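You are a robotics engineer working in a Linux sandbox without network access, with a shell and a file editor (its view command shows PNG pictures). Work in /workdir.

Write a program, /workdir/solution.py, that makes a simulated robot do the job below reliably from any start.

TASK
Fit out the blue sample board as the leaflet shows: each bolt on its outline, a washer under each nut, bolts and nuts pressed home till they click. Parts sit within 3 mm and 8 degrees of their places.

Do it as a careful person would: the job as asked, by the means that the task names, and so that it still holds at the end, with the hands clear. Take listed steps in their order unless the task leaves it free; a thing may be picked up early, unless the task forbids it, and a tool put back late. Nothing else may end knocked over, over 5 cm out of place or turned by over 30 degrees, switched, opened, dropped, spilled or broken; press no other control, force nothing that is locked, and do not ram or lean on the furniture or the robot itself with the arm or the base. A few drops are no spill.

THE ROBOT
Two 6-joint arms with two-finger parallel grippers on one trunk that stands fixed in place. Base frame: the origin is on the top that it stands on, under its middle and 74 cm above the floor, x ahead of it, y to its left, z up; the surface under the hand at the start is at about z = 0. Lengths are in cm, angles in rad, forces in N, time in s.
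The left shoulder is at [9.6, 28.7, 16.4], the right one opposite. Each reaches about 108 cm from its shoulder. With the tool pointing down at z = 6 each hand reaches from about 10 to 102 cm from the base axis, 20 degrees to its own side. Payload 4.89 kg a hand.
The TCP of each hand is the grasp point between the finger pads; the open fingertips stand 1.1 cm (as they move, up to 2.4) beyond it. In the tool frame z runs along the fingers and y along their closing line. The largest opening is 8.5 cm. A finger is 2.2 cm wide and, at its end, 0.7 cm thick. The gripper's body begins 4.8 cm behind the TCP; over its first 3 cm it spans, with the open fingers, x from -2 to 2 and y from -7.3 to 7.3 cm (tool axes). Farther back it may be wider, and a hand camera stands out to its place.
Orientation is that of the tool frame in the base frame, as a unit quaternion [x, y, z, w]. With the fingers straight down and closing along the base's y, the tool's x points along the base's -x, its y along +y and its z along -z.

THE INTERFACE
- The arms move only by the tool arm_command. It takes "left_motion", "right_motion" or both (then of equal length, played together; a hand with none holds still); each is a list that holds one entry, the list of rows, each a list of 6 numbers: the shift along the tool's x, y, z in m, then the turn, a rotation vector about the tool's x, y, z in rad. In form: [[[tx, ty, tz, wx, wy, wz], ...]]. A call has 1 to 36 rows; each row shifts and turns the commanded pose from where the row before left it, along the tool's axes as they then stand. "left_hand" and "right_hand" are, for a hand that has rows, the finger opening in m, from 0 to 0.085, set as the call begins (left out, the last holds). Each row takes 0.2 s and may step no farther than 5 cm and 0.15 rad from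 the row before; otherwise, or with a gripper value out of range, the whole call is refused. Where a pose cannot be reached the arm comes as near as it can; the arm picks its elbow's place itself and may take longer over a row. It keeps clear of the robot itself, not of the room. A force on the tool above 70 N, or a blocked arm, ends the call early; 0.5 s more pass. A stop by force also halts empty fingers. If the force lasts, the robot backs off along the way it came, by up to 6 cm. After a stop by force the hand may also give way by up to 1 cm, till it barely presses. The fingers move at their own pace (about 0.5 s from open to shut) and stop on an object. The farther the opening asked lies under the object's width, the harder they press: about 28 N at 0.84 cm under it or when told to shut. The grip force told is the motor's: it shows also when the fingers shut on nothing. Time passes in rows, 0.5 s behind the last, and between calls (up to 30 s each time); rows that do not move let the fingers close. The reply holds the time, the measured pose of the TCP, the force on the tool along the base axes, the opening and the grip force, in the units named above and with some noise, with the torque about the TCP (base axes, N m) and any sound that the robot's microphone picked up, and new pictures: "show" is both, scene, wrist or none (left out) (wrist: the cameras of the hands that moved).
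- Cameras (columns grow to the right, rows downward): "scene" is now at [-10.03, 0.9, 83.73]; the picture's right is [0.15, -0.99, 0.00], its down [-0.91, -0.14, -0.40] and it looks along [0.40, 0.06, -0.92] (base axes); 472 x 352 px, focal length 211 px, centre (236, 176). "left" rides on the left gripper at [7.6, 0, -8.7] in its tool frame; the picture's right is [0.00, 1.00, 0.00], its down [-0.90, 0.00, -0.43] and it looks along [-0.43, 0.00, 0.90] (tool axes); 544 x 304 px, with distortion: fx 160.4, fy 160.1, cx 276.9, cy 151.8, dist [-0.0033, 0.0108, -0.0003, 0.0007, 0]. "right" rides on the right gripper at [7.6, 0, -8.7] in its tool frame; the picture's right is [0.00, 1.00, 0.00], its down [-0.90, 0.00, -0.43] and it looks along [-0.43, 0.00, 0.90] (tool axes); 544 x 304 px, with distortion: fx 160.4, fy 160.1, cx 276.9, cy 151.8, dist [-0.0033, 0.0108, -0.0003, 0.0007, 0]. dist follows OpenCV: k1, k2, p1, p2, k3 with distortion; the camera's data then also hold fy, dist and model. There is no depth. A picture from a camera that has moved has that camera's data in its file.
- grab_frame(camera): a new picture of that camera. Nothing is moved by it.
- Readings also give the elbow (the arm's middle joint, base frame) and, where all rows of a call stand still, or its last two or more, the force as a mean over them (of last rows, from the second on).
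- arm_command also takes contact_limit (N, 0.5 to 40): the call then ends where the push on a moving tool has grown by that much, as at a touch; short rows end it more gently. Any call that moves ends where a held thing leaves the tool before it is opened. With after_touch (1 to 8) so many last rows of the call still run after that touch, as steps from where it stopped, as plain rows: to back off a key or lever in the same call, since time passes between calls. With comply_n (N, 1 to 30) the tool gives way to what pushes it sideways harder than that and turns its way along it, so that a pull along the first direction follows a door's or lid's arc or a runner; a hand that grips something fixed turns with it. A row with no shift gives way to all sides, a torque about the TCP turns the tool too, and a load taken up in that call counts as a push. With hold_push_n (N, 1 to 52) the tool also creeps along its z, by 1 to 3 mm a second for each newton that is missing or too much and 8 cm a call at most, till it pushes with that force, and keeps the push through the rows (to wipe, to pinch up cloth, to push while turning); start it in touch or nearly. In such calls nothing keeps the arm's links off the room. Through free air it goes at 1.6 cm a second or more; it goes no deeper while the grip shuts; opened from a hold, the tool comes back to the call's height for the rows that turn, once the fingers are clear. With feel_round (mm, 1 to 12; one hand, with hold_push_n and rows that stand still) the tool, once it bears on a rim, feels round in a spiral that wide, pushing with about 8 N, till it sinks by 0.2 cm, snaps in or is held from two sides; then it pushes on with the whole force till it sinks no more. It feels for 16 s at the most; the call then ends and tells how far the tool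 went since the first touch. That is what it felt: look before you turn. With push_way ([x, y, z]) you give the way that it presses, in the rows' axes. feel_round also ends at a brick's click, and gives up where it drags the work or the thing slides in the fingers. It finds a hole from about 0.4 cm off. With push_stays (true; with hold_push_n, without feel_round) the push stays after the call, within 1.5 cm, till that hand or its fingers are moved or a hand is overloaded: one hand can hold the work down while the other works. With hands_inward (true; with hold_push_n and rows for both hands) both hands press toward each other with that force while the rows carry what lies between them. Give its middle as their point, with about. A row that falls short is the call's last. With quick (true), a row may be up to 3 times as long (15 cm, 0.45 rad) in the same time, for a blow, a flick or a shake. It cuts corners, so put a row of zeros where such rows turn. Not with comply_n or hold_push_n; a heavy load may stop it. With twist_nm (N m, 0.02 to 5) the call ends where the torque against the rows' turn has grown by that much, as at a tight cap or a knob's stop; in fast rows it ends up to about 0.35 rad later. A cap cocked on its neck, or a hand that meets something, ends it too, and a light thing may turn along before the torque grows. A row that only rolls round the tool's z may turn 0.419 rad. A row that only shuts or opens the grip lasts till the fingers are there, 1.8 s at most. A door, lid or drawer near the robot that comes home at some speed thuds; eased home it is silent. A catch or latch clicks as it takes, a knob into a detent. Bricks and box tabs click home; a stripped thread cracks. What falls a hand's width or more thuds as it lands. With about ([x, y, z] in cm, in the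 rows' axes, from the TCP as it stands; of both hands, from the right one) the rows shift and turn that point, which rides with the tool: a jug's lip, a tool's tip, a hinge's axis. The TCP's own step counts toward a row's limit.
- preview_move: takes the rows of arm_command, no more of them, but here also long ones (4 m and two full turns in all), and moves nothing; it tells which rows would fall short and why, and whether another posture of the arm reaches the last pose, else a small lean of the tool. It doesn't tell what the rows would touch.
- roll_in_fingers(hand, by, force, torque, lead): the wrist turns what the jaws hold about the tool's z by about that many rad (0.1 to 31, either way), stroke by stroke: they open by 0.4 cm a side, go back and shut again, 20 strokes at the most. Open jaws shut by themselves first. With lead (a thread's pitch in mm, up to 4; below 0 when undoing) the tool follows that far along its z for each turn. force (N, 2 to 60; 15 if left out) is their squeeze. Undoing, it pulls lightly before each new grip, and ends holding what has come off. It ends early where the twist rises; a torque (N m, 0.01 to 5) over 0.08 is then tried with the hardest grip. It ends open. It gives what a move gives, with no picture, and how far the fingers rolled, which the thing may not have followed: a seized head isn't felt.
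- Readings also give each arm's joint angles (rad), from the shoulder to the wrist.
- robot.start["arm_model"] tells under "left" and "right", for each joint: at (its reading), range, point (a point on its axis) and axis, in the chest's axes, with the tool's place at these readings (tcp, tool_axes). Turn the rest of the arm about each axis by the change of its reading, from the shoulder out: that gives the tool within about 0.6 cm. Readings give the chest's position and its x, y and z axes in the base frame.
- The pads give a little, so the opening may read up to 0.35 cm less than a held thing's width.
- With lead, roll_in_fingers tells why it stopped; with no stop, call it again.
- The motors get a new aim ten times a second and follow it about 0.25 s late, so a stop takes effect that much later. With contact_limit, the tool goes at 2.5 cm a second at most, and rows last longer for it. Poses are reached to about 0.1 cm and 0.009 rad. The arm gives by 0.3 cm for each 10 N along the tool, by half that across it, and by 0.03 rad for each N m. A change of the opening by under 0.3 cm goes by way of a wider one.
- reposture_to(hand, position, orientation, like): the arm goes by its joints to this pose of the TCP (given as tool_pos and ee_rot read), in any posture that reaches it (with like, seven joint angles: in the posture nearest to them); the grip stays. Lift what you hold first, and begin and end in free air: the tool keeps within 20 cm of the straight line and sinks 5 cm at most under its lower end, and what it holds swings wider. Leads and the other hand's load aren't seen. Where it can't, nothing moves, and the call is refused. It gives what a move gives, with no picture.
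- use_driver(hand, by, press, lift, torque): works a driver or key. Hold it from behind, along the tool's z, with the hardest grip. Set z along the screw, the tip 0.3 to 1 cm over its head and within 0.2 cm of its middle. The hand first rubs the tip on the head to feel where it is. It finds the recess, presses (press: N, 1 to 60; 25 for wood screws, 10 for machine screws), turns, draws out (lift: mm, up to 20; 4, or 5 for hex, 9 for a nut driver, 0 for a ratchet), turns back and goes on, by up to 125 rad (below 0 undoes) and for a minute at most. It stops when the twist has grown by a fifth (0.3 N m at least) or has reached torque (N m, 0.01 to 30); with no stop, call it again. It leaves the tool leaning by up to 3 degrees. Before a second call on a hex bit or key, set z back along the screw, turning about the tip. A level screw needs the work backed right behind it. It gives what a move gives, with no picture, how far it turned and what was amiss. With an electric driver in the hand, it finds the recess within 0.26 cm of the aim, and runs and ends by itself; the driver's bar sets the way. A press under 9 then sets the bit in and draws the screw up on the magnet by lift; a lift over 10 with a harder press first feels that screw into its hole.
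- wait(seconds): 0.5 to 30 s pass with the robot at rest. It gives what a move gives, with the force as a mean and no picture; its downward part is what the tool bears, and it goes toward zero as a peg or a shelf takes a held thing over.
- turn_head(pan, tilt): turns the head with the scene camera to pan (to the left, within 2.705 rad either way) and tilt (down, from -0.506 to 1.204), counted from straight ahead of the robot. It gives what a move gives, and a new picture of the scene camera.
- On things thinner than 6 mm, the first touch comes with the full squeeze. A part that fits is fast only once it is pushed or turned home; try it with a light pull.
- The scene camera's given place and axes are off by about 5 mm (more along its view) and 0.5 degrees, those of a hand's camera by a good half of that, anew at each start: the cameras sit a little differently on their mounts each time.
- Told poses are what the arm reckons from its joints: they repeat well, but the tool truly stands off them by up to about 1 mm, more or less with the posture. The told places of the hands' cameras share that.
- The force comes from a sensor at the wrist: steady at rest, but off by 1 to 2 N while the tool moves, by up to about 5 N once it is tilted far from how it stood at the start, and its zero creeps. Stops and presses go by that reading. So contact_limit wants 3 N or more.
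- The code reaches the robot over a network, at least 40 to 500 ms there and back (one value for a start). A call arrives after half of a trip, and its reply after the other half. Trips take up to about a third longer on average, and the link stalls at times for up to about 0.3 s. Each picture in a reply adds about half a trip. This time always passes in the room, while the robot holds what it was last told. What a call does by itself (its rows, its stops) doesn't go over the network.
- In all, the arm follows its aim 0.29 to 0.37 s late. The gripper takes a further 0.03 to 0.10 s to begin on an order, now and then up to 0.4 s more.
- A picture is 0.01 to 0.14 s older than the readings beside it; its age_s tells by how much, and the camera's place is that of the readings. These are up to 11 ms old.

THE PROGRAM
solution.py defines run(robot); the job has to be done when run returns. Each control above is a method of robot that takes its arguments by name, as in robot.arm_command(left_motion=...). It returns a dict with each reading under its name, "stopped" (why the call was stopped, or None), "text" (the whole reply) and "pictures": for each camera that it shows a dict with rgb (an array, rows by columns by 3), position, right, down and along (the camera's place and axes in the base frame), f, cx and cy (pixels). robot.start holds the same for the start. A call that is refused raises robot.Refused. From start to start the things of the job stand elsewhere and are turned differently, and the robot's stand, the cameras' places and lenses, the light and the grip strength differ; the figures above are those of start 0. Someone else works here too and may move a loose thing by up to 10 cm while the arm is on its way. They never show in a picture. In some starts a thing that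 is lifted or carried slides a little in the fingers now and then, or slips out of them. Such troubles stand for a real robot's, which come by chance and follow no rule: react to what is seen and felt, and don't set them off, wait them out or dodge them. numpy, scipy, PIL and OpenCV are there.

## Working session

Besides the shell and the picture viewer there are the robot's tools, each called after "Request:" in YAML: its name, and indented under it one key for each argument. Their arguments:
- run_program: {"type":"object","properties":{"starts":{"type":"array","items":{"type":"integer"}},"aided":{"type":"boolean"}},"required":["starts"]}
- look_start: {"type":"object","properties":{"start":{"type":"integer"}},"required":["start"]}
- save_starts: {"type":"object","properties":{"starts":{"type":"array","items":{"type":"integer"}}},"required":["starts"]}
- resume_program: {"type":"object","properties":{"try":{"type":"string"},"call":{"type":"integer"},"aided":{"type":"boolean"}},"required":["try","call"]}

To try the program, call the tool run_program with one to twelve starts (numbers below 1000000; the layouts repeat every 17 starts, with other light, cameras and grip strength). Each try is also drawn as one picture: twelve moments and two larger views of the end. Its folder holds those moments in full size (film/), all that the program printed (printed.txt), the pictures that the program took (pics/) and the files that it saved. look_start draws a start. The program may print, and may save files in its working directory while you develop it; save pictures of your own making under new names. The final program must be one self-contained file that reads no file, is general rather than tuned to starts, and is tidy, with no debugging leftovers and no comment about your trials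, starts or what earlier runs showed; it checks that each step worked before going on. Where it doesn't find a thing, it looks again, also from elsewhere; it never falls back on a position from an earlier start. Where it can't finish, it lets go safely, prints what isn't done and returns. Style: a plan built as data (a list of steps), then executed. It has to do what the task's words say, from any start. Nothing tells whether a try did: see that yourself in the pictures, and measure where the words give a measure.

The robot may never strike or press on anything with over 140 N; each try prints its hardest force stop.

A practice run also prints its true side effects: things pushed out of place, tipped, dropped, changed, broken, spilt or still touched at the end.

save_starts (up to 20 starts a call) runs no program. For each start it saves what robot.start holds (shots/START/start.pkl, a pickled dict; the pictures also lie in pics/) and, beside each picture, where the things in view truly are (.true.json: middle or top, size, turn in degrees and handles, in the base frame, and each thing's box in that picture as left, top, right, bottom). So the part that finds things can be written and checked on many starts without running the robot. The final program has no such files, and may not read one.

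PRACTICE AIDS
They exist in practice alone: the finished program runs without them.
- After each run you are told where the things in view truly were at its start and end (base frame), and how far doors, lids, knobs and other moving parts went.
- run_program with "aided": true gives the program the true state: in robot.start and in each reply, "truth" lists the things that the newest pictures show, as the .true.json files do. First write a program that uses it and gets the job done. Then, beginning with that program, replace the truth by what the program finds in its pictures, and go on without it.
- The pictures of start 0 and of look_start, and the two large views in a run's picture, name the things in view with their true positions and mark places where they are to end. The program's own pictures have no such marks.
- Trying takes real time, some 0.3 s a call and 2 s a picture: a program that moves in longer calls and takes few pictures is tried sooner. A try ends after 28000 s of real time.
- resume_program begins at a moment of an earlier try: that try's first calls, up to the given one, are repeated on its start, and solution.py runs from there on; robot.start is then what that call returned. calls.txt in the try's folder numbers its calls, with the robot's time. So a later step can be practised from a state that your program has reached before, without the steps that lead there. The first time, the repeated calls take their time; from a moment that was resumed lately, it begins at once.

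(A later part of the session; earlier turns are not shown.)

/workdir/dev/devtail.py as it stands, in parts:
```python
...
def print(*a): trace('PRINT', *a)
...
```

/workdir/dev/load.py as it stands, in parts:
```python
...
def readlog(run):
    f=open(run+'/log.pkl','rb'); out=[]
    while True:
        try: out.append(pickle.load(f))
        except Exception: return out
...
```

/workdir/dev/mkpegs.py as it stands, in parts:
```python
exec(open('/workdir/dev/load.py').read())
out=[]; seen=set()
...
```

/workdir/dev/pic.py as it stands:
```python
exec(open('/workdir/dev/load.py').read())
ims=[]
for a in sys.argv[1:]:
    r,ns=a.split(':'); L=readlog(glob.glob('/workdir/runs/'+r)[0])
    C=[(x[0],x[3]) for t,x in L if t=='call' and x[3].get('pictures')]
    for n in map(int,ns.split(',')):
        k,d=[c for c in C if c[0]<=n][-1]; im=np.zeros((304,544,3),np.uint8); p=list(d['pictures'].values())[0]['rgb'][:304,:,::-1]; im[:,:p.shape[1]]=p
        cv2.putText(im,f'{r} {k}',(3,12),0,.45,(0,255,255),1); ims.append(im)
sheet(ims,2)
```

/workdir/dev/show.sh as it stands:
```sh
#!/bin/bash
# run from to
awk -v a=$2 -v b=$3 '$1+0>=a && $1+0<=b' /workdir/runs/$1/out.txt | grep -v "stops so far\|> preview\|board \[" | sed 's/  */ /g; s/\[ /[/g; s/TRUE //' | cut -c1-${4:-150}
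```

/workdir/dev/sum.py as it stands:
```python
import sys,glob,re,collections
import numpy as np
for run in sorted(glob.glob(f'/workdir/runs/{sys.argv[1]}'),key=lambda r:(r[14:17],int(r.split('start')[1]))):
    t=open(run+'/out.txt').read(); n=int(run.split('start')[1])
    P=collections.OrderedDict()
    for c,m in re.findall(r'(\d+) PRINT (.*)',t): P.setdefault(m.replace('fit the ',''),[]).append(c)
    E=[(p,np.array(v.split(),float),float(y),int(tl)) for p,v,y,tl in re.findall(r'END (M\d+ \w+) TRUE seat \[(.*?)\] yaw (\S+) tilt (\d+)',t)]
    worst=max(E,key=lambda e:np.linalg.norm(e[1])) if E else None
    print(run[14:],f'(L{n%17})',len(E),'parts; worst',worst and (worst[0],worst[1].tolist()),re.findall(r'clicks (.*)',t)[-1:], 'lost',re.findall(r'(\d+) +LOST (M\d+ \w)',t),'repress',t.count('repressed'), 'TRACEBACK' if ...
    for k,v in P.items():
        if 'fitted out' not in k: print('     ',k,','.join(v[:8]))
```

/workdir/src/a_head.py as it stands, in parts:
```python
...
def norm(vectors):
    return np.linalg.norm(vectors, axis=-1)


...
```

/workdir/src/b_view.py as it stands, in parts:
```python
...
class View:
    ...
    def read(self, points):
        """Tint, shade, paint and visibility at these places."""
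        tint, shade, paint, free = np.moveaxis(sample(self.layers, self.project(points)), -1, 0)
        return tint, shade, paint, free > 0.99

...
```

Request:
run_program:
  starts: [69,71,73,75,76,77,81,79,72,70,74,83]
  aided: true

```text
start 69: the program ran to its end; ended at 1153 s after 668 calls; force stops 0; side effects: none; picture: runs/020_start69/film.png
truly, at the start (base frame, cm): blue sample board middle [33.5, 12.7, 2.7], turned -93.0 degrees; size ten washer middle [42.1, -23.9, 2.7], turned -86.0 degrees; size twelve washer middle [41.5, -14.4, 2.7], turned -86.0 degrees; size sixteen washer middle [42.4, -28.7, 2.8], turned -86.0 degrees; size twenty washer middle [41.2, -9.6, 2.8], turned -86.0 degrees; size twenty-four washer middle [41.8, -19.1, 2.8], turned -86.0 degrees; size ten nut middle [53.0, -12.4, 0.4], turned 96.0 degrees; size ten bolt middle [36.8, 49.6, 2.3], turned -85.0 degrees; size twelve bolt middle [45.3, 42.8, 0.8], turned 156.0 degrees; size sixteen nut middle [48.5, -2.3, 0.7], turned 168.0 degrees; size sixteen bolt middle [36.2, 60.5, 1.0], turned -160.0 degrees; size twenty nut middle [12.3, -8.5, 0.8], turned -169.0 degrees; size twenty bolt middle [38.0, 34.7, 3.1], turned -85.0 degrees; size twenty-four nut middle [27.9, -8.2, 1.0], turned 80.0 degrees; leaflet middle [61.4, 13.0, 13.3], turned -90.0 degrees; bolt rest middle [37.2, 44.3, 2.2], turned -85.0 degrees
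truly, at the end (base frame, cm): blue sample board middle [33.4, 12.6, 2.7], turned -93.0 degrees; size twelve washer middle [28.8, 19.5, 2.2], turned -178.0 degrees; size sixteen washer middle [28.4, 13.3, 2.3], turned 1.0 degrees; size twenty washer middle [28.0, 7.1, 2.3], turned 2.0 degrees; size twenty-four washer middle [27.7, 0.8, 2.3], turned 1.0 degrees; size ten nut middle [29.1, 25.6, 2.7], turned 27.0 degrees; size ten bolt middle [36.0, 25.2, 3.3], turned -93.0 degrees; size twelve nut middle [28.7, 19.4, 2.9], turned -94.0 degrees; size twelve bolt middle [36.0, 19.0, 3.4], turned -93.0 degrees; size sixteen nut middle [28.4, 13.2, 3.1], turned 147.0 degrees; size sixteen bolt middle [36.0, 12.8, 3.7], turned -93.0 degrees; size twenty nut middle [28.0, 7.0, 3.2], turned -33.0 degrees; size twenty bolt middle [36.3, 6.6, 4.0], turned -93.0 degrees; size twenty-four nut middle [27.7, 0.8, 3.5], turned 147.0 degrees; size twenty-four bolt middle [36.5, 0.3, 4.4], turned -93.0 degrees; leaflet middle [61.4, 13.0, 13.3], turned -90.0 degrees

start 71: the program ran to its end; ended at 1134 s after 737 calls; force stops 0; side effects: none; picture: runs/020_start71/film.png
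truly, at the start (base frame, cm): blue sample board middle [33.5, 3.0, 2.7], turned -90.0 degrees; size ten washer middle [37.9, -36.3, 2.7], turned -79.0 degrees; size twelve washer middle [36.0, -26.8, 2.7], turned -79.0 degrees; size sixteen washer middle [38.8, -41.0, 2.8], turned -79.0 degrees; size twenty washer middle [35.1, -22.1, 2.8], turned -79.0 degrees; size twenty-four washer middle [37.0, -31.6, 2.8], turned -79.0 degrees; size ten nut middle [46.9, -22.6, 0.4], turned 129.0 degrees; size ten bolt middle [35.5, 40.1, 2.3], turned -90.0 degrees; size twelve bolt middle [29.9, 21.7, 0.8], turned -96.0 degrees; size sixteen nut middle [56.4, -23.9, 0.7], turned 65.0 degrees; size sixteen bolt middle [41.1, 47.0, 1.0], turned 180.0 degrees; size twenty nut middle [15.2, -3.5, 0.8], turned -127.0 degrees; size twenty bolt middle [46.3, 30.7, 1.3], turned -88.0 degrees; size twenty-four nut middle [17.0, -18.7, 1.0], turned -112.0 degrees; size twenty-four bolt middle [27.1, 44.1, 1.7], turned 171.0 degrees; leaflet middle [61.4, 3.0, 13.3], turned -90.0 degrees
truly, at the end (base frame, cm): blue sample board middle [33.5, 3.0, 2.7], turned -90.0 degrees; size twelve washer middle [28.4, 9.4, 2.2], turned 14.0 degrees; size sixteen washer middle [28.4, 3.2, 2.3], turned 14.0 degrees; size twenty washer middle [28.5, -2.9, 2.3], turned -17.0 degrees; size twenty-four washer middle [28.6, -9.1, 2.3], turned -165.0 degrees; size ten nut middle [28.4, 15.7, 2.7], turned 90.0 degrees; size ten bolt middle [35.3, 15.7, 3.3], turned -90.0 degrees; size twelve nut middle [28.4, 9.5, 2.9], turned 90.0 degrees; size twelve bolt middle [35.7, 9.5, 3.4], turned -90.0 degrees; size sixteen nut middle [28.5, 3.3, 3.1], turned 30.0 degrees; size sixteen bolt middle [36.1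, 3.3, 3.7], turned -89.0 degrees; size twenty nut middle [28.5, -2.9, 3.2], turned 150.0 degrees; size twenty bolt middle [36.7, -2.9, 4.0], turned -90.0 degrees; size twenty-four nut middle [28.5, -9.1, 3.5], turned -150.0 degrees; size twenty-four bolt middle [37.4, -9.1, 4.4], turned -90.0 degrees; leaflet middle [61.4, 3.0, 13.3], turned -90.0 degrees

start 73: the program ran to its end; ended at 1221 s after 662 calls; force stops 0; side effects: none; picture: runs/020_start73/film.png
truly, at the start (base frame, cm): blue sample board middle [25.1, 2.5, 2.7], turned -4.0 degrees; size ten washer middle [38.5, -34.6, 2.7], turned -77.0 degrees; size twelve washer middle [36.4, -25.3, 2.7], turned -77.0 degrees; size sixteen washer middle [39.5, -39.3, 2.8], turned -77.0 degrees; size twenty washer middle [35.3, -20.6, 2.8], turned -77.0 degrees; size twenty-four washer middle [37.4, -30.0, 2.8], turned -77.0 degrees; size ten bolt middle [35.3, 40.6, 2.3], turned -94.0 degrees; size twelve bolt middle [26.9, 39.1, 0.8], turned -160.0 degrees; size sixteen nut middle [48.5, -42.3, 0.7], turned -10.0 degrees; size twenty nut middle [48.5, -28.2, 0.8], turned -91.0 degrees; size twenty bolt middle [22.5, 26.3, 1.3], turned 88.0 degrees; size twenty-four nut middle [26.0, -34.3, 1.0], turned 24.0 degrees; size twenty-four bolt middle [44.2, 21.8, 1.7], turned 168.0 degrees; leaflet middle [60.1, 0.4, 13.3], turned -94.0 degrees; washer board middle [37.4, -30.0, 1.6], turned -77.0 degrees; bolt rest middle [35.0, 35.3, 2.2], turned -94.0 degrees
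truly, at the end (base frame, cm): blue sample board middle [25.0, 2.6, 2.7], turned -5.0 degrees; size twelve washer middle [18.1, -1.8, 2.2], turned 69.0 degrees; size sixteen washer middle [24.3, -2.3, 2.3], turned 69.0 degrees; size twenty washer middle [30.5, -2.9, 2.3], turned -81.0 degrees; size twenty-four washer middle [36.6, -3.3, 2.3], turned 99.0 degrees; size ten nut middle [11.9, -1.3, 2.7], turned -125.0 degrees; size ten bolt middle [12.5, 5.6, 3.3], turned -4.0 degrees; size twelve nut middle [18.1, -1.8, 2.9], turned 115.0 degrees; size twelve bolt middle [18.7, 5.4, 3.4], turned -5.0 degrees; size sixteen nut middle [24.3, -2.3, 3.1], turned 115.0 degrees; size sixteen bolt middle [24.9, 5.2, 3.7], turned -5.0 degrees; size twenty nut middle [30.5, -2.8, 3.2], turned -125.0 degrees; size twenty bolt middle [31.1, 5.4, 4.0], turned -5.0 degrees; size twenty-four nut middle [36.6, -3.3, 3.5], turned -5.0 degrees; size twenty-four bolt middle [37.4, 5.5, 4.4], turned -4.0 degrees; leaflet middle [60.1, 0.4, 13.3], turned -94.0 degrees

start 75: the program ran to its end; ended at 1194 s after 730 calls; force stops 0; side effects: none; picture: runs/020_start75/film.png
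truly, at the start (base frame, cm): blue sample board middle [36.9, 8.1, 2.7], turned -95.0 degrees; size ten washer middle [43.4, -29.3, 2.7], turned -80.0 degrees; size twelve washer middle [41.8, -19.8, 2.7], turned -80.0 degrees; size sixteen washer middle [44.2, -34.0, 2.8], turned -80.0 degrees; size twenty washer middle [41.0, -15.1, 2.8], turned -80.0 degrees; size twenty-four washer middle [42.6, -24.6, 2.8], turned -80.0 degrees; size twelve bolt middle [43.5, 31.9, 0.8], turned -160.0 degrees; size sixteen nut middle [47.0, -40.4, 0.7], turned -179.0 degrees; size sixteen bolt middle [40.5, 54.2, 1.0], turned -113.0 degrees; size twenty nut middle [34.0, -40.3, 0.8], turned 9.0 degrees; size twenty-four nut middle [10.0, -23.1, 1.0], turned 76.0 degrees; size twenty-four bolt middle [21.4, 37.0, 1.7], turned 63.0 degrees; leaflet middle [60.5, 7.9, 13.3], turned -90.0 degrees; washer board middle [42.6, -24.6, 1.6], turned -80.0 degrees; bolt rest middle [35.5, 39.8, 2.2], turned -90.0 degrees
truly, at the end (base frame, cm): blue sample board middle [31.4, 8.0, 2.7], turned -95.0 degrees; size ten washer middle [27.6, 21.1, 2.2], turned -22.0 degrees; size twelve washer middle [27.0, 15.0, 2.2], turned -174.0 degrees; size sixteen washer middle [26.5, 8.7, 2.3], turned 6.0 degrees; size twenty washer middle [25.9, 2.6, 2.3], turned 6.0 degrees; size twenty-four washer middle [25.4, -3.6, 2.3], turned 7.0 degrees; size ten nut middle [27.6, 21.1, 2.7], turned -95.0 degrees; size ten bolt middle [34.5, 20.5, 3.3], turned -95.0 degrees; size twelve nut middle [27.0, 14.9, 2.9], turned -35.0 degrees; size twelve bolt middle [34.2, 14.3, 3.4], turned -95.0 degrees; size sixteen nut middle [26.4, 8.8, 3.1], turned -155.0 degrees; size sixteen bolt middle [34.0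, 8.1, 3.7], turned -95.0 degrees; size twenty nut middle [25.9, 2.6, 3.2], turned 25.0 degrees; size twenty bolt middle [34.1, 1.8, 4.1], turned 85.0 degrees; size twenty-four nut middle [25.3, -3.6, 3.5], turned 144.0 degrees; size twenty-four bolt middle [34.1, -4.4, 4.4], turned -95.0 degrees

start 76: the program ran to its end; ended at 1724 s after 1003 calls; force stops 0; side effects: none; picture: runs/020_start76/film.png
truly, at the start (base frame, cm): blue sample board middle [31.9, 2.5, 2.7], turned -91.0 degrees; size ten washer middle [37.4, -35.6, 2.7], turned -83.0 degrees; size twelve washer middle [36.2, -26.0, 2.7], turned -83.0 degrees; size sixteen washer middle [38.0, -40.3, 2.8], turned -83.0 degrees; size twenty washer middle [35.5, -21.3, 2.8], turned -83.0 degrees; size twenty-four washer middle [36.8, -30.8, 2.8], turned -83.0 degrees; size ten bolt middle [34.0, 39.9, 2.3], turned -92.0 degrees; size twelve bolt middle [45.6, 18.1, 0.8], turned 7.0 degrees; size sixteen bolt middle [45.1, 48.6, 1.0], turned -62.0 degrees; size twenty nut middle [57.6, -29.6, 0.8], turned -134.0 degrees; size twenty bolt middle [24.5, 35.2, 1.3], turned 14.0 degrees; size twenty-four nut middle [19.0, -36.9, 1.0], turned -106.0 degrees; size twenty-four bolt middle [47.2, 36.0, 1.7], turned -52.0 degrees; leaflet middle [59.9, -1.2, 13.3], turned -92.0 degrees; washer board middle [36.8, -30.8, 1.6], turned -83.0 degrees; bolt rest middle [33.8, 34.7, 2.2], turned -92.0 degrees
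truly, at the end (base frame, cm): blue sample board middle [31.9, 2.5, 2.7], turned -91.0 degrees; size twelve washer middle [26.9, 9.1, 2.2], turned -171.0 degrees; size sixteen washer middle [26.9, 2.9, 2.3], turned 8.0 degrees; size twenty washer middle [26.7, -3.3, 2.3], turned -172.0 degrees; size twenty-four washer middle [26.7, -9.4, 2.3], turned -171.0 degrees; size ten nut middle [27.1, 15.3, 2.7], turned 29.0 degrees; size ten bolt middle [34.0, 15.2, 3.3], turned -91.0 degrees; size twelve nut middle [27.0, 9.1, 2.9], turned -151.0 degrees; size twelve bolt middle [34.2, 9.0, 3.4], turned -91.0 degrees; size sixteen nut middle [26.9, 2.9, 3.1], turned 149.0 degrees; size sixteen bolt middle [34.5, 2.8, 3.7], turned -91.0 degrees; size twenty bolt middle [35.0, -3.4, 4.0], turned -91.0 degrees; size twenty-four nut middle [26.7, -9.5, 3.5], turned 29.0 degrees; size twenty-four bolt middle [35.6, -9.6, 4.4], turned -91.0 degrees; leaflet middle [59.9, -1.2, 13.3], turned -92.0 degrees; bolt rest middle [33.8, 34.7, 2.2], turned -92.0 degrees

start 77: the program ran to its end; ended at 1253 s after 685 calls; force stops 0; side effects: none; picture: runs/020_start77/film.png
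truly, at the start (base frame, cm): blue sample board middle [33.5, 3.0, 2.7], turned -90.0 degrees; size ten washer middle [45.3, -37.0, 2.7], turned -94.0 degrees; size twelve washer middle [46.1, -27.5, 2.7], turned -94.0 degrees; size sixteen washer middle [45.0, -41.8, 2.8], turned -94.0 degrees; size twenty washer middle [46.5, -22.7, 2.8], turned -94.0 degrees; size twenty-four washer middle [45.7, -32.3, 2.8], turned -94.0 degrees; size ten bolt middle [34.7, 39.6, 2.3], turned -85.0 degrees; size twelve nut middle [48.3, -47.8, 0.5], turned 3.0 degrees; size twelve bolt middle [47.8, 44.6, 0.8], turned -32.0 degrees; size sixteen bolt middle [24.2, 41.6, 1.0], turned 158.0 degrees; size twenty nut middle [32.4, -18.2, 0.8], turned -63.0 degrees; size twenty bolt middle [46.7, 23.4, 1.3], turned -96.0 degrees; size twenty-four nut middle [17.0, -1.8, 1.0], turned 113.0 degrees; size twenty-four bolt middle [47.1, 32.2, 1.7], turned -121.0 degrees; washer board middle [45.7, -32.3, 1.6], turned -94.0 degrees; leaflet middle [61.4, 3.0, 13.3], turned -90.0 degrees
truly, at the end (base frame, cm): blue sample board middle [33.5, 3.0, 2.7], turned -90.0 degrees; size twelve washer middle [28.5, 9.5, 2.2], turned -15.0 degrees; size sixteen washer middle [28.5, 3.2, 2.3], turned -5.0 degrees; size twenty washer middle [28.5, -2.9, 2.3], turned 175.0 degrees; size twenty-four washer middle [28.6, -9.1, 2.3], turned 175.0 degrees; size ten nut middle [28.4, 15.6, 2.7], turned -150.0 degrees; size ten bolt middle [35.4, 15.7, 3.3], turned -90.0 degrees; size twelve nut middle [28.5, 9.4, 2.9], turned 31.0 degrees; size twelve bolt middle [35.7, 9.5, 3.4], turned -90.0 degrees; size sixteen nut middle [28.5, 3.2, 3.1], turned 150.0 degrees; size sixteen bolt middle [36.1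, 3.3, 3.7], turned -90.0 degrees; size twenty nut middle [28.5, -3.0, 3.2], turned -150.0 degrees; size twenty bolt middle [36.8, -2.9, 4.0], turned -90.0 degrees; size twenty-four nut middle [28.6, -9.2, 3.5], turned 30.0 degrees; size twenty-four bolt middle [37.4, -9.1, 4.4], turned -90.0 degrees; leaflet middle [61.4, 3.0, 13.3], turned -90.0 degrees

start 81: the program ran to its end; ended at 1147 s after 686 calls; force stops 0; side effects: none; picture: runs/020_start81/film.png
truly, at the start (base frame, cm): blue sample board middle [32.4, 3.2, 2.7], turned -89.0 degrees; size twelve washer middle [38.3, -24.4, 2.7], turned -87.0 degrees; size sixteen washer middle [39.0, -38.8, 2.8], turned -87.0 degrees; size twenty washer middle [38.1, -19.6, 2.8], turned -87.0 degrees; size twenty-four washer middle [38.6, -29.2, 2.8], turned -87.0 degrees; size ten nut middle [49.5, -47.9, 0.4], turned -173.0 degrees; size ten bolt middle [35.7, 40.0, 2.3], turned -91.0 degrees; size twelve nut middle [45.6, -3.9, 0.5], turned 28.0 degrees; size twelve bolt middle [43.4, 44.4, 0.8], turned -168.0 degrees; size sixteen bolt middle [26.1, 47.3, 1.0], turned 138.0 degrees; size twenty nut middle [11.5, -21.1, 0.8], turned -138.0 degrees; size twenty bolt middle [25.3, 25.7, 1.3], turned -152.0 degrees; size twenty-four nut middle [28.8, -26.9, 1.0], turned -41.0 degrees; size twenty-four bolt middle [23.6, 37.2, 1.7], turned 80.0 degrees; leaflet middle [61.4, 3.0, 13.3], turned -90.0 degrees; bolt rest middle [35.7, 34.7, 2.2], turned -91.0 degrees
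truly, at the end (base frame, cm): blue sample board middle [32.4, 3.2, 2.7], turned -89.0 degrees; size ten washer middle [27.2, 15.9, 2.2], turned -24.0 degrees; size twelve washer middle [27.3, 9.7, 2.2], turned 4.0 degrees; size sixteen washer middle [27.4, 3.5, 2.3], turned 4.0 degrees; size twenty washer middle [27.5, -2.8, 2.3], turned -176.0 degrees; size twenty-four washer middle [27.5, -9.0, 2.3], turned -176.0 degrees; size ten nut middle [27.2, 15.8, 2.7], turned -149.0 degrees; size ten bolt middle [34.1, 15.9, 3.3], turned -89.0 degrees; size twelve nut middle [27.3, 9.6, 2.9], turned 31.0 degrees; size twelve bolt middle [34.5, 9.7, 3.4], turned -89.0 degrees; size sixteen nut middle [27.4, 3.4, 3.1], turned 31.0 degrees; size sixteen bolt middle [35.0, 3.5, 3.7], turned -89.0 degrees; size twenty nut middle [27.4, -2.8, 3.2], turned -89.0 degrees; size twenty bolt middle [35.7, -2.7, 4.0], turned -89.0 degrees; size twenty-four nut middle [27.5, -9.0, 3.5], turned -29.0 degrees; size twenty-four bolt middle [36.4, -8.9, 4.4], turned -89.0 degrees

start 79: the program ran to its end; ended at 1252 s after 696 calls; force stops 0; side effects: none; picture: runs/020_start79/film.png
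truly, at the start (base frame, cm): blue sample board middle [21.2, 2.7, 2.7], turned 81.0 degrees; size ten washer middle [39.3, -35.8, 2.7], turned -90.0 degrees; size twelve washer middle [39.3, -26.2, 2.7], turned -90.0 degrees; size sixteen washer middle [39.3, -40.6, 2.8], turned -90.0 degrees; size twenty washer middle [39.2, -21.4, 2.8], turned -90.0 degrees; size twenty-four washer middle [39.3, -31.0, 2.8], turned -90.0 degrees; size ten bolt middle [35.1, 40.3, 2.3], turned -94.0 degrees; size twelve nut middle [36.5, -3.0, 0.5], turned -66.0 degrees; size twelve bolt middle [39.5, 30.9, 0.9], turned -173.0 degrees; size sixteen nut middle [28.5, -25.5, 0.7], turned 22.0 degrees; size sixteen bolt middle [42.1, 18.5, 1.0], turned 166.0 degrees; size twenty nut middle [49.2, -26.9, 0.8], turned 114.0 degrees; size twenty bolt middle [25.2, 32.5, 1.3], turned -174.0 degrees; size twenty-four nut middle [25.6, -39.3, 1.0], turned -85.0 degrees; size twenty-four bolt middle [46.7, 40.0, 1.7], turned -71.0 degrees; leaflet middle [61.4, 3.0, 13.3], turned -90.0 degrees
truly, at the end (base frame, cm): blue sample board middle [21.1, 2.7, 2.7], turned 81.0 degrees; size twelve washer middle [25.1, -4.4, 2.2], turned -8.0 degrees; size sixteen washer middle [26.1, 1.7, 2.3], turned -39.0 degrees; size twenty washer middle [27.0, 7.8, 2.3], turned -9.0 degrees; size twenty-four washer middle [27.9, 13.9, 2.3], turned -9.0 degrees; size ten nut middle [24.2, -10.6, 2.7], turned -38.0 degrees; size ten bolt middle [17.3, -9.6, 3.3], turned 82.0 degrees; size twelve nut middle [25.1, -4.5, 2.9], turned -38.0 degrees; size twelve bolt middle [18.0, -3.4, 3.4], turned 81.0 degrees; size sixteen nut middle [26.0, 1.6, 3.1], turned 81.0 degrees; size sixteen bolt middle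 [18.5, 2.8, 3.7], turned 81.0 degrees; size twenty nut middle [27.0, 7.8, 3.2], turned 141.0 degrees; size twenty bolt middle [18.8, 9.0, 4.1], turned 81.0 degrees; size twenty-four nut middle [27.9, 13.9, 3.5], turned -39.0 degrees; size twenty-four bolt middle [19.2, 15.2, 4.4], turned 81.0 degrees; bolt rest middle [34.3, 35.2, 2.2], turned -96.0 degrees

start 72: the program ran to its end; ended at 1345 s after 824 calls; force stops 0; side effects: none; picture: runs/020_start72/film.png
truly, at the start (base frame, cm): blue sample board middle [22.4, -10.8, 2.7], turned -80.0 degrees; size ten washer middle [41.5, -42.8, 2.7], turned -85.0 degrees; size twelve washer middle [40.7, -33.2, 2.7], turned -85.0 degrees; size sixteen washer middle [41.9, -47.5, 2.8], turned -85.0 degrees; size twenty washer middle [40.2, -28.4, 2.8], turned -85.0 degrees; size twenty-four washer middle [41.1, -38.0, 2.8], turned -85.0 degrees; size ten nut middle [48.5, -28.6, 0.4], turned -116.0 degrees; size ten bolt middle [40.6, 34.0, 2.3], turned -88.0 degrees; size twelve nut middle [27.3, -36.3, 0.5], turned 26.0 degrees; size twelve bolt middle [24.3, 23.2, 0.8], turned 5.0 degrees; size sixteen nut middle [39.2, -6.8, 0.7], turned 161.0 degrees; size sixteen bolt middle [46.7, 8.8, 1.0], turned 30.0 degrees; size twenty nut middle [29.2, -41.0, 0.8], turned -101.0 degrees; size twenty bolt middle [26.4, 15.2, 1.3], turned -101.0 degrees; size twenty-four nut middle [45.3, -7.0, 1.0], turned -63.0 degrees; size twenty-four bolt middle [39.4, 43.1, 1.5], turned 0.0 degrees
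truly, at the end (base frame, cm): blue sample board middle [22.4, -10.8, 2.7], turned -80.0 degrees; size twelve washer middle [16.4, -5.4, 2.2], turned 16.0 degrees; size sixteen washer middle [17.5, -11.4, 2.3], turned 17.0 degrees; size twenty washer middle [18.6, -17.5, 2.3], turned -163.0 degrees; size twenty-four washer middle [19.6, -23.6, 2.3], turned 16.0 degrees; size ten nut middle [15.2, 0.8, 2.7], turned -80.0 degrees; size ten bolt middle [22.1, 2.0, 3.3], turned -80.0 degrees; size twelve nut middle [16.3, -5.3, 2.9], turned 100.0 degrees; size twelve bolt middle [23.5, -4.0, 3.4], turned -80.0 degrees; size sixteen nut middle [17.4, -11.4, 3.1], turned -141.0 degrees; size sixteen bolt middle [24.9, -10.1, 3.7], turned -80.0 degrees; size twenty nut middle [18.5, -17.5, 3.2], turned -20.0 degrees; size twenty bolt middle [26.6, -16.0, 4.0], turned -79.0 degrees; size twenty-four nut middle [19.7, -23.6, 3.5], turned 40.0 degrees; size twenty-four bolt middle [28.4, -22.0, 4.4], turned 38.0 degrees; washer board middle [41.1, -38.0, 1.6], turned -85.0 degrees

start 70: the program ran to its end; ended at 1110 s after 707 calls; force stops 0; side effects: none; picture: runs/020_start70/film.png
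truly, at the start (base frame, cm): blue sample board middle [20.8, 3.8, 2.7], turned 94.0 degrees; size ten washer middle [35.8, -34.2, 2.7], turned -83.0 degrees; size twelve washer middle [34.6, -24.7, 2.7], turned -83.0 degrees; size twenty washer middle [34.0, -19.9, 2.8], turned -83.0 degrees; size twenty-four washer middle [35.2, -29.5, 2.8], turned -83.0 degrees; size ten nut middle [42.9, -25.5, 0.4], turned 58.0 degrees; size twelve bolt middle [41.8, 36.2, 0.8], turned -63.0 degrees; size twenty nut middle [0.8, -29.6, 0.8], turned 175.0 degrees; size twenty bolt middle [38.3, 7.1, 1.3], turned 48.0 degrees; size twenty-four nut middle [22.5, -24.6, 1.0], turned 42.0 degrees; size twenty-four bolt middle [21.1, 29.3, 1.7], turned 26.0 degrees; leaflet middle [56.4, 3.0, 13.3], turned -90.0 degrees; washer board middle [35.2, -29.5, 1.6], turned -83.0 degrees
truly, at the end (base frame, cm): blue sample board middle [20.7, 3.7, 2.7], turned 94.0 degrees; size ten washer middle [26.4, -8.6, 2.2], turned 13.0 degrees; size twelve washer middle [26.1, -2.4, 2.2], turned 14.0 degrees; size sixteen washer middle [25.7, 3.7, 2.3], turned 13.0 degrees; size twenty washer middle [25.4, 9.9, 2.3], turned 13.0 degrees; size twenty-four washer middle [25.0, 16.1, 2.3], turned 13.0 degrees; size ten nut middle [26.5, -8.6, 2.7], turned 34.0 degrees; size ten bolt middle [19.6, -9.1, 3.3], turned 93.0 degrees; size twelve nut middle [26.1, -2.4, 2.9], turned -147.0 degrees; size twelve bolt middle [18.9, -2.9, 3.4], turned 94.0 degrees; size sixteen nut middle [25.7, 3.7, 3.1], turned -26.0 degrees; size sixteen bolt middle [18.1, 3.3, 3.7], turned 94.0 degrees; size twenty nut middle [25.3, 9.9, 3.2], turned -86.0 degrees; size twenty bolt middle [17.1, 9.4, 4.0], turned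 93.0 degrees; size twenty-four nut middle [24.9, 16.1, 3.5], turned 93.0 degrees; size twenty-four bolt middle [16.1, 15.6, 4.4], turned 93.0 degrees

start 74: the program ran to its end; ended at 1213 s after 719 calls; force stops 0; side effects: none; picture: runs/020_start74/film.png
truly, at the start (base frame, cm): blue sample board middle [38.6, 13.6, 2.7], turned -88.0 degrees; size ten washer middle [41.1, -24.2, 2.7], turned -84.0 degrees; size twelve washer middle [40.0, -14.6, 2.7], turned -84.0 degrees; size sixteen washer middle [41.6, -29.0, 2.8], turned -84.0 degrees; size twenty washer middle [39.5, -9.9, 2.8], turned -84.0 degrees; size twenty-four washer middle [40.6, -19.4, 2.8], turned -84.0 degrees; size ten nut middle [40.9, -41.6, 0.4], turned 140.0 degrees; size ten bolt middle [36.0, 49.7, 2.3], turned -86.0 degrees; size twelve bolt middle [46.8, 40.0, 0.8], turned -131.0 degrees; size sixteen nut middle [11.4, -27.1, 0.7], turned 9.0 degrees; size sixteen bolt middle [42.3, 55.5, 1.6], turned 90.0 degrees; size twenty nut middle [19.2, -16.4, 0.8], turned 156.0 degrees; size twenty-four nut middle [9.1, -2.5, 1.0], turned 102.0 degrees; leaflet middle [61.4, 13.0, 13.3], turned -90.0 degrees; washer board middle [40.6, -19.4, 1.6], turned -84.0 degrees; bolt rest middle [36.4, 44.4, 2.2], turned -86.0 degrees
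truly, at the end (base frame, cm): blue sample board middle [38.5, 13.6, 2.7], turned -88.0 degrees; size ten washer middle [33.2, 26.1, 2.2], turned -20.0 degrees; size twelve washer middle [33.4, 19.9, 2.2], turned -170.0 degrees; size sixteen washer middle [33.5, 13.7, 2.3], turned 9.0 degrees; size twenty washer middle [33.7, 7.5, 2.3], turned 9.0 degrees; size twenty-four washer middle [33.9, 1.4, 2.3], turned 10.0 degrees; size ten nut middle [33.2, 26.2, 2.7], turned 151.0 degrees; size ten bolt middle [40.1, 26.4, 3.3], turned -88.0 degrees; size twelve nut middle [33.3, 20.0, 2.9], turned 31.0 degrees; size twelve bolt middle [40.6, 20.2, 3.4], turned -88.0 degrees; size sixteen nut middle [33.5, 13.8, 3.1], turned 92.0 degrees; size sixteen bolt middle [41.1, 14.0, 3.7], turned -88.0 degrees; size twenty nut middle [33.7, 7.6, 3.2], turned -149.0 degrees; size twenty bolt middle [41.9, 7.8, 4.0], turned -88.0 degrees; size twenty-four nut middle [33.9, 1.4, 3.5], turned -28.0 degrees; size twenty-four bolt middle [42.7, 1.6, 4.4], turned -89.0 degrees

start 83: the program ran to its end; ended at 1402 s after 683 calls; force stops 0; side effects: none; picture: runs/020_start83/film.png
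truly, at the start (base frame, cm): blue sample board middle [33.5, 13.0, 2.7], turned -90.0 degrees; size ten washer middle [39.7, -23.0, 2.7], turned -75.0 degrees; size twelve washer middle [37.2, -13.7, 2.7], turned -75.0 degrees; size sixteen washer middle [40.9, -27.6, 2.8], turned -75.0 degrees; size twenty washer middle [35.9, -9.1, 2.8], turned -75.0 degrees; size twenty-four washer middle [38.4, -18.4, 2.8], turned -75.0 degrees; size ten bolt middle [35.5, 50.0, 2.3], turned -90.0 degrees; size twelve bolt middle [27.5, 58.5, 0.8], turned -47.0 degrees; size sixteen nut middle [39.1, -39.8, 0.7], turned 173.0 degrees; size sixteen bolt middle [34.3, 62.8, 1.0], turned 108.0 degrees; size twenty nut middle [27.6, -16.3, 0.8], turned 178.0 degrees; size twenty-four nut middle [12.9, 4.9, 1.0], turned -87.0 degrees; size twenty-four bolt middle [47.6, 47.2, 1.7], turned -51.0 degrees; bolt rest middle [35.5, 44.8, 2.2], turned -90.0 degrees; leaflet middle [57.2, 17.5, 13.3], turned -89.0 degrees; pivot washer middle [43.5, 67.4, 2.8], turned -90.0 degrees
truly, at the end (base frame, cm): blue sample board middle [33.5, 13.0, 2.7], turned -90.0 degrees; size ten washer middle [28.4, 25.7, 2.2], turned 15.0 degrees; size twelve washer middle [28.5, 19.5, 2.2], turned -165.0 degrees; size sixteen washer middle [28.5, 13.2, 2.3], turned 15.0 degrees; size twenty washer middle [28.5, 7.1, 2.3], turned -15.0 degrees; size twenty-four washer middle [28.5, 0.8, 2.3], turned -15.0 degrees; size ten nut middle [28.5, 25.7, 2.7], turned 150.0 degrees; size ten bolt middle [35.4, 25.7, 3.3], turned -90.0 degrees; size twelve nut middle [28.5, 19.5, 2.9], turned 151.0 degrees; size twelve bolt middle [35.7, 19.5, 3.4], turned -90.0 degrees; size sixteen nut middle [28.5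, 13.3, 3.1], turned 150.0 degrees; size sixteen bolt middle [36.1, 13.3, 3.7], turned 89.0 degrees; size twenty nut middle [28.5, 7.1, 3.2], turned -151.0 degrees; size twenty bolt middle [36.7, 7.1, 4.0], turned -90.0 degrees; size twenty-four nut middle [28.5, 0.9, 3.5], turned -30.0 degrees; size twenty-four bolt middle [37.3, 0.9, 4.4], turned -90.0 degrees
```

```bash
cd /workdir; python3 dev/sum.py '020*' | cut -c1-200 | head -70
```

```text
020_start69 (L1) 15 parts; worst ('M20 washer', [-0.13, -0.1, 0.08]) ['10 short 0'] lost [] repress 2 
020_start70 (L2) 15 parts; worst ('M10 washer', [0.02, 0.17, 0.03]) ['10 short 0'] lost [] repress 2 
020_start71 (L3) 15 parts; worst ('M16 washer', [0.09, -0.1, 0.08]) ['10 short 0'] lost [] repress 3 
      M24 nut: it isn't under the hand 532
020_start72 (L4) 15 parts; worst ('M24 nut', [0.03, 0.12, 0.08]) ['10 short 0'] lost [('496', 'M24 n')] repress 2 
      M24 nut: the left arm was stopped 495
      M16 nut: neither hand has room to take it 648
      M10 nut: it isn't under the hand 750
020_start73 (L5) 15 parts; worst ('M24 nut', [-0.04, 0.13, 0.08]) ['10 short 0'] lost [] repress 0 
020_start74 (L6) 15 parts; worst ('M10 nut', [-0.09, 0.14, 0.03]) ['10 short 0'] lost [] repress 3 
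020_start75 (L7) 15 parts; worst ('M16 nut', [-0.07, -0.05, 0.08]) ['10 short 0'] lost [('150', 'M20 b')] repress 1 
      M20 bolt: the left arm was stopped 149
020_start76 (L8) 14 parts; worst ('M20 washer', [-0.02, -0.1, 0.08]) ['9 short 0'] lost [] repress 2 
      M20 nut: it isn't under the hand 560
      M20 nut: it is not in sight 594,628,662,696,859,893,927,961
      Not done: M20 nut 1003
020_start77 (L9) 15 parts; worst ('M24 nut', [0.09, 0.1, 0.08]) ['10 short 0'] lost [] repress 3 
020_start79 (L11) 15 parts; worst ('M10 washer', [-0.06, -0.16, 0.03]) ['10 short 0'] lost [] repress 0 
      M12 bolt: the fingers don't get down beside it 207,232
020_start81 (L13) 15 parts; worst ('M24 nut', [0.0, -0.11, 0.08]) ['10 short 0'] lost [] repress 2 
020_start83 (L15) 15 parts; worst ('M16 washer', [0.09, 0.0, 0.08]) ['10 short 0'] lost [] repress 3 
```

```bash
cd /workdir && dev/show.sh 020_start76 545 630 150 | head -24; cat > dev/where.py <<'E'
# RUN name-part: the true places of a thing through a run
exec(open('/workdir/dev/load.py').read())
last=None
for tag,x in readlog('/workdir/runs/'+sys.argv[1]):
    if tag=='call':
        for t in x[3].get('truth') or []:
            if t['name'].endswith(sys.argv[2]) and (last is None or norm(np.subtract(t['centre'],last))>.3 or '-a' in sys.argv): print(x[0],t['centre'],t['yaw'],t['tilt'],t.get('box',''),end=' | '); last=t['centre']
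print()
E
python3 dev/where.py 020_start76 'twenty nut' -a | cut -c1-900; dev/show.sh 020_start72 610 690 150 | grep -v "press\|slide" | head -24; dev/show.sh 020_start79 185 262 150 | head -24
```

```text
 548 grasp right -0.04 [-0.01 51.08 2.58 1.42 0. 0. ] 4.1 [0. 0. 1.78] 0 -13.23
 554 candidate 0.70 0.70 rival 0.52 [57.47 -29.6 0.8 0.32 0. ] err [-0.13 0.04 0. ] yaw 2 tilt 0
 557 grasp right -0.65 [-0.02 51.23 2.58 1.38 0. 0. ] 4.1 [0. 0. 1.78] 0 -13.18
 560 exact 0.05 [57.47 -29.6 0.8 0.32 0. ] err [-8.16 -1.31 0. ] yaw -1 tilt 0
 560 PRINT fit the M20 nut: it isn't under the hand
 594 PRINT fit the M20 nut: it is not in sight
 628 PRINT fit the M20 nut: it is not in sight
1 [57.6, -29.6, 0.8] -134.0 0  | 2 [57.6, -29.6, 0.8] -134.0 0  | 3 [57.6, -29.6, 0.8] -134.0 0  | 4 [57.6, -29.6, 0.8] -134.0 0  | 5 [57.6, -29.6, 0.8] -134.0 0  | 6 [57.6, -29.6, 0.8] -134.0 0  | 7 [57.6, -29.6, 0.8] -134.0 0  | 8 [57.6, -29.6, 0.8] -134.0 0  | 9 [57.6, -29.6, 0.8] -134.0 0  | 10 [57.6, -29.6, 0.8] -134.0 0  | 11 [57.6, -29.6, 0.8] -134.0 0  | 12 [57.6, -29.6, 0.8] -134.0 0  | 13 [57.6, -29.6, 0.8] -134.0 0  | 14 [57.6, -29.6, 0.8] -134.0 0  | 15 [57.6, -29.6, 0.8] -134.0 0  | 16 [57.6, -29.6, 0.8] -134.0 0  | 17 [57.6, -29.6, 0.8] -134.0 0  | 18 [57.6, -29.6, 0.8] -134.0 0  | 19 [57.6, -29.6, 0.8] -134.0 0  | 20 [57.6, -29.6, 0.8] -134.0 0  | 21 [57.6, -29.6, 0.8] -134.0 0  | 22 [57.6, -29.6, 0.8] -134.0 0  | 23 [57.6, -29.6, 0.8] -134.0 0  | 24 [57.6, -29.6, 0.8] -134.0 0  | 25 [57.6, -29.6, 0.8] -134.0 0  | 26 [57.6, -29.6, 0.8] -134.0 0  | 27 [57.6, -29.6, 0.8] -13
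 614 candidate 0.77 0.77 rival 0.50 [29.13 -40.97 0.8 -0.17 0. ] err [-0.08 0.02 0. ] yaw 1 tilt 0
 617 grasp left -0.65 [-1.14 85.09 2.58 -0.07 0. 0. ] 4.1 [0. 0. 1.78] 0 -12.24
 620 exact 0.69 [29.09 -40.99 0.8 -0.17 0. ] err [-0.11 -0.01 0. ] yaw 1 tilt 0
 624 grip 3.0 miss [0.04 -0.03 0.04] F [0.2 0.4 1.6] False
 634 over seat [0.11 -0.02 2.83] yaw 60.0 tilt 0 F [-0.4 0.7 -0.7]
 636 > arm_com ['heard: snap']
 636 in [-0.01 0.02 0.07] F [-2.2 0.5 0.2]
 637 eased [-3.2 0. 1.2] 1
 641 done 1 seat [0.03 0.09 0.03] yaw 60.0 tilt 0
 641 fit the M16 nut
 641 candidate 0.45 0.45 rival 0.41 [55.1 -24.8 0.65 0.01 0. ] err [15.62 -18.75 -0.05] yaw -13 tilt 0
 648 PRINT fit the M16 nut: neither hand has room to take it
 653 candidate 0.45 0.25 rival 0.41 [55.1 -24.8 0.65 0.01 0. ] err [15.62 -18.75 -0.05] yaw -13 tilt 0
 666 candidate 0.62 0.62 rival 0.46 [39.17 -5.98 0.65 0.3 0. ] err [-0.06 0.25 -0.05] yaw 3 tilt 0
 669 grasp left 0.01 [-0.74 56.79 2.59 -0.01 0. 0. ] 3.5 [0. 0. 1.94] 0 -3.04
 675 candidate 0.75 0.75 rival 0.49 [39.25 -6.24 0.65 0.32 0. ] err [-0.06 -0.02 -0.05] yaw 4 tilt 0
 678 grasp left -0.66 [-0.74 57.05 2.59 0.01 0. 0. ] 3.5 [0. 0. 1.94] 0 -3.04
 681 exact 0.77 [39.23 -6.24 0.65 0.26 0. ] err [-0.07 -0.02 -0.05] yaw 1 tilt 0
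 685 grip 2.4 miss [0.02 -0.02 -0.12] F [-0.7 1.1 -0.2] False
 185 eased [0.1 -0.4 1.7] 1
 189 done 1 seat [-0.03 0.08 0.02] yaw 0.0 tilt 31
 189 fit the M12 bolt
 189 candidate 0.87 0.87 rival 0.70 [39.5 30.85 0.81 4.85 0.06] err [0.05 -0.01 -0.09] yaw 1 tilt 11
 192 grasp right 0.85 [0.97 78.97 2.56 0.74 -0.06 -0. ] 1.7 [0. 0. 1.76] 0 -11.63
 198 candidate 0.80 0.80 rival 0.55 [39.47 30.84 0.85 4.84 0.07] err [0.06 -0.04 -0.05] yaw 1 tilt 11
 201 grasp right 1.18 [0.97 78.93 2.57 0.73 -0.07 -0. ] 2.3 [0. 0. 1.73] 0 -11.51
 204 exact 0.78 [39.51 30.79 0.89 4.84 0.09] err [0.11 -0. -0.01] yaw 1 tilt 11
 207 PRINT fit the M12 bolt: the fingers don't get down beside it
 212 candidate 0.87 0.87 rival 0.70 [39.5 30.85 0.81 4.85 0.06] err [-0.03 0.1 0.01] yaw 1 tilt 20
 215 grasp right 2.31 [0.96 78.65 2.78 0.75 -0.06 -0.2 ] 1.7 [-0.62 0. 2.06] 0 -11.25
 221 candidate 0.80 0.80 rival 0.56 [39.37 30.82 0.89 4.86 0.08] err [-0.03 -0.02 0.09] yaw 1 tilt 20
 224 grasp right 3.34 [0.98 78.63 2.84 0.73 -0.09 0.2 ] 1.7 [0. 0. 2.] 0 -11.29
 227 exact 0.78 [39.38 30.79 0.89 4.86 0.08] err [0.01 -0.02 0.09] yaw 2 tilt 20
 232 PRINT fit the M12 bolt: the fingers don't get down beside it
 237 candidate 0.87 0.87 rival 0.70 [39.5 30.85 0.81 4.85 0.06] err [-0.01 0.3 0.01] yaw 1 tilt 30
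 240 grasp right 3.32 [0.96 78.65 2.78 0.75 -0.06 -0.2 ] 1.7 [-0.62 0. 2.06] 0 -11.25
 246 candidate 0.80 0.80 rival 0.58 [39.2 30.8 0.82 4.87 0.07] err [0. -0. 0.02] yaw 2 tilt 30
 249 grasp right 4.21 [0.97 78.49 2.78 0.77 -0.07 -0.2 ] 1.7 [-0.62 0. 2.05] 0 -11.08
 252 exact 0.77 [39.22 30.77 0.82 4.87 0.07] err [0.03 0.02 0.02] yaw 2 tilt 30
 256 grip 1.16 miss [0. 0.04 0.07] F [-0.7 0.3 1.2] False
```

```bash
cd /workdir && python3 dev/pic.py 020_start76:560,572 020_start79:203,229
```

```text
(no output)
```

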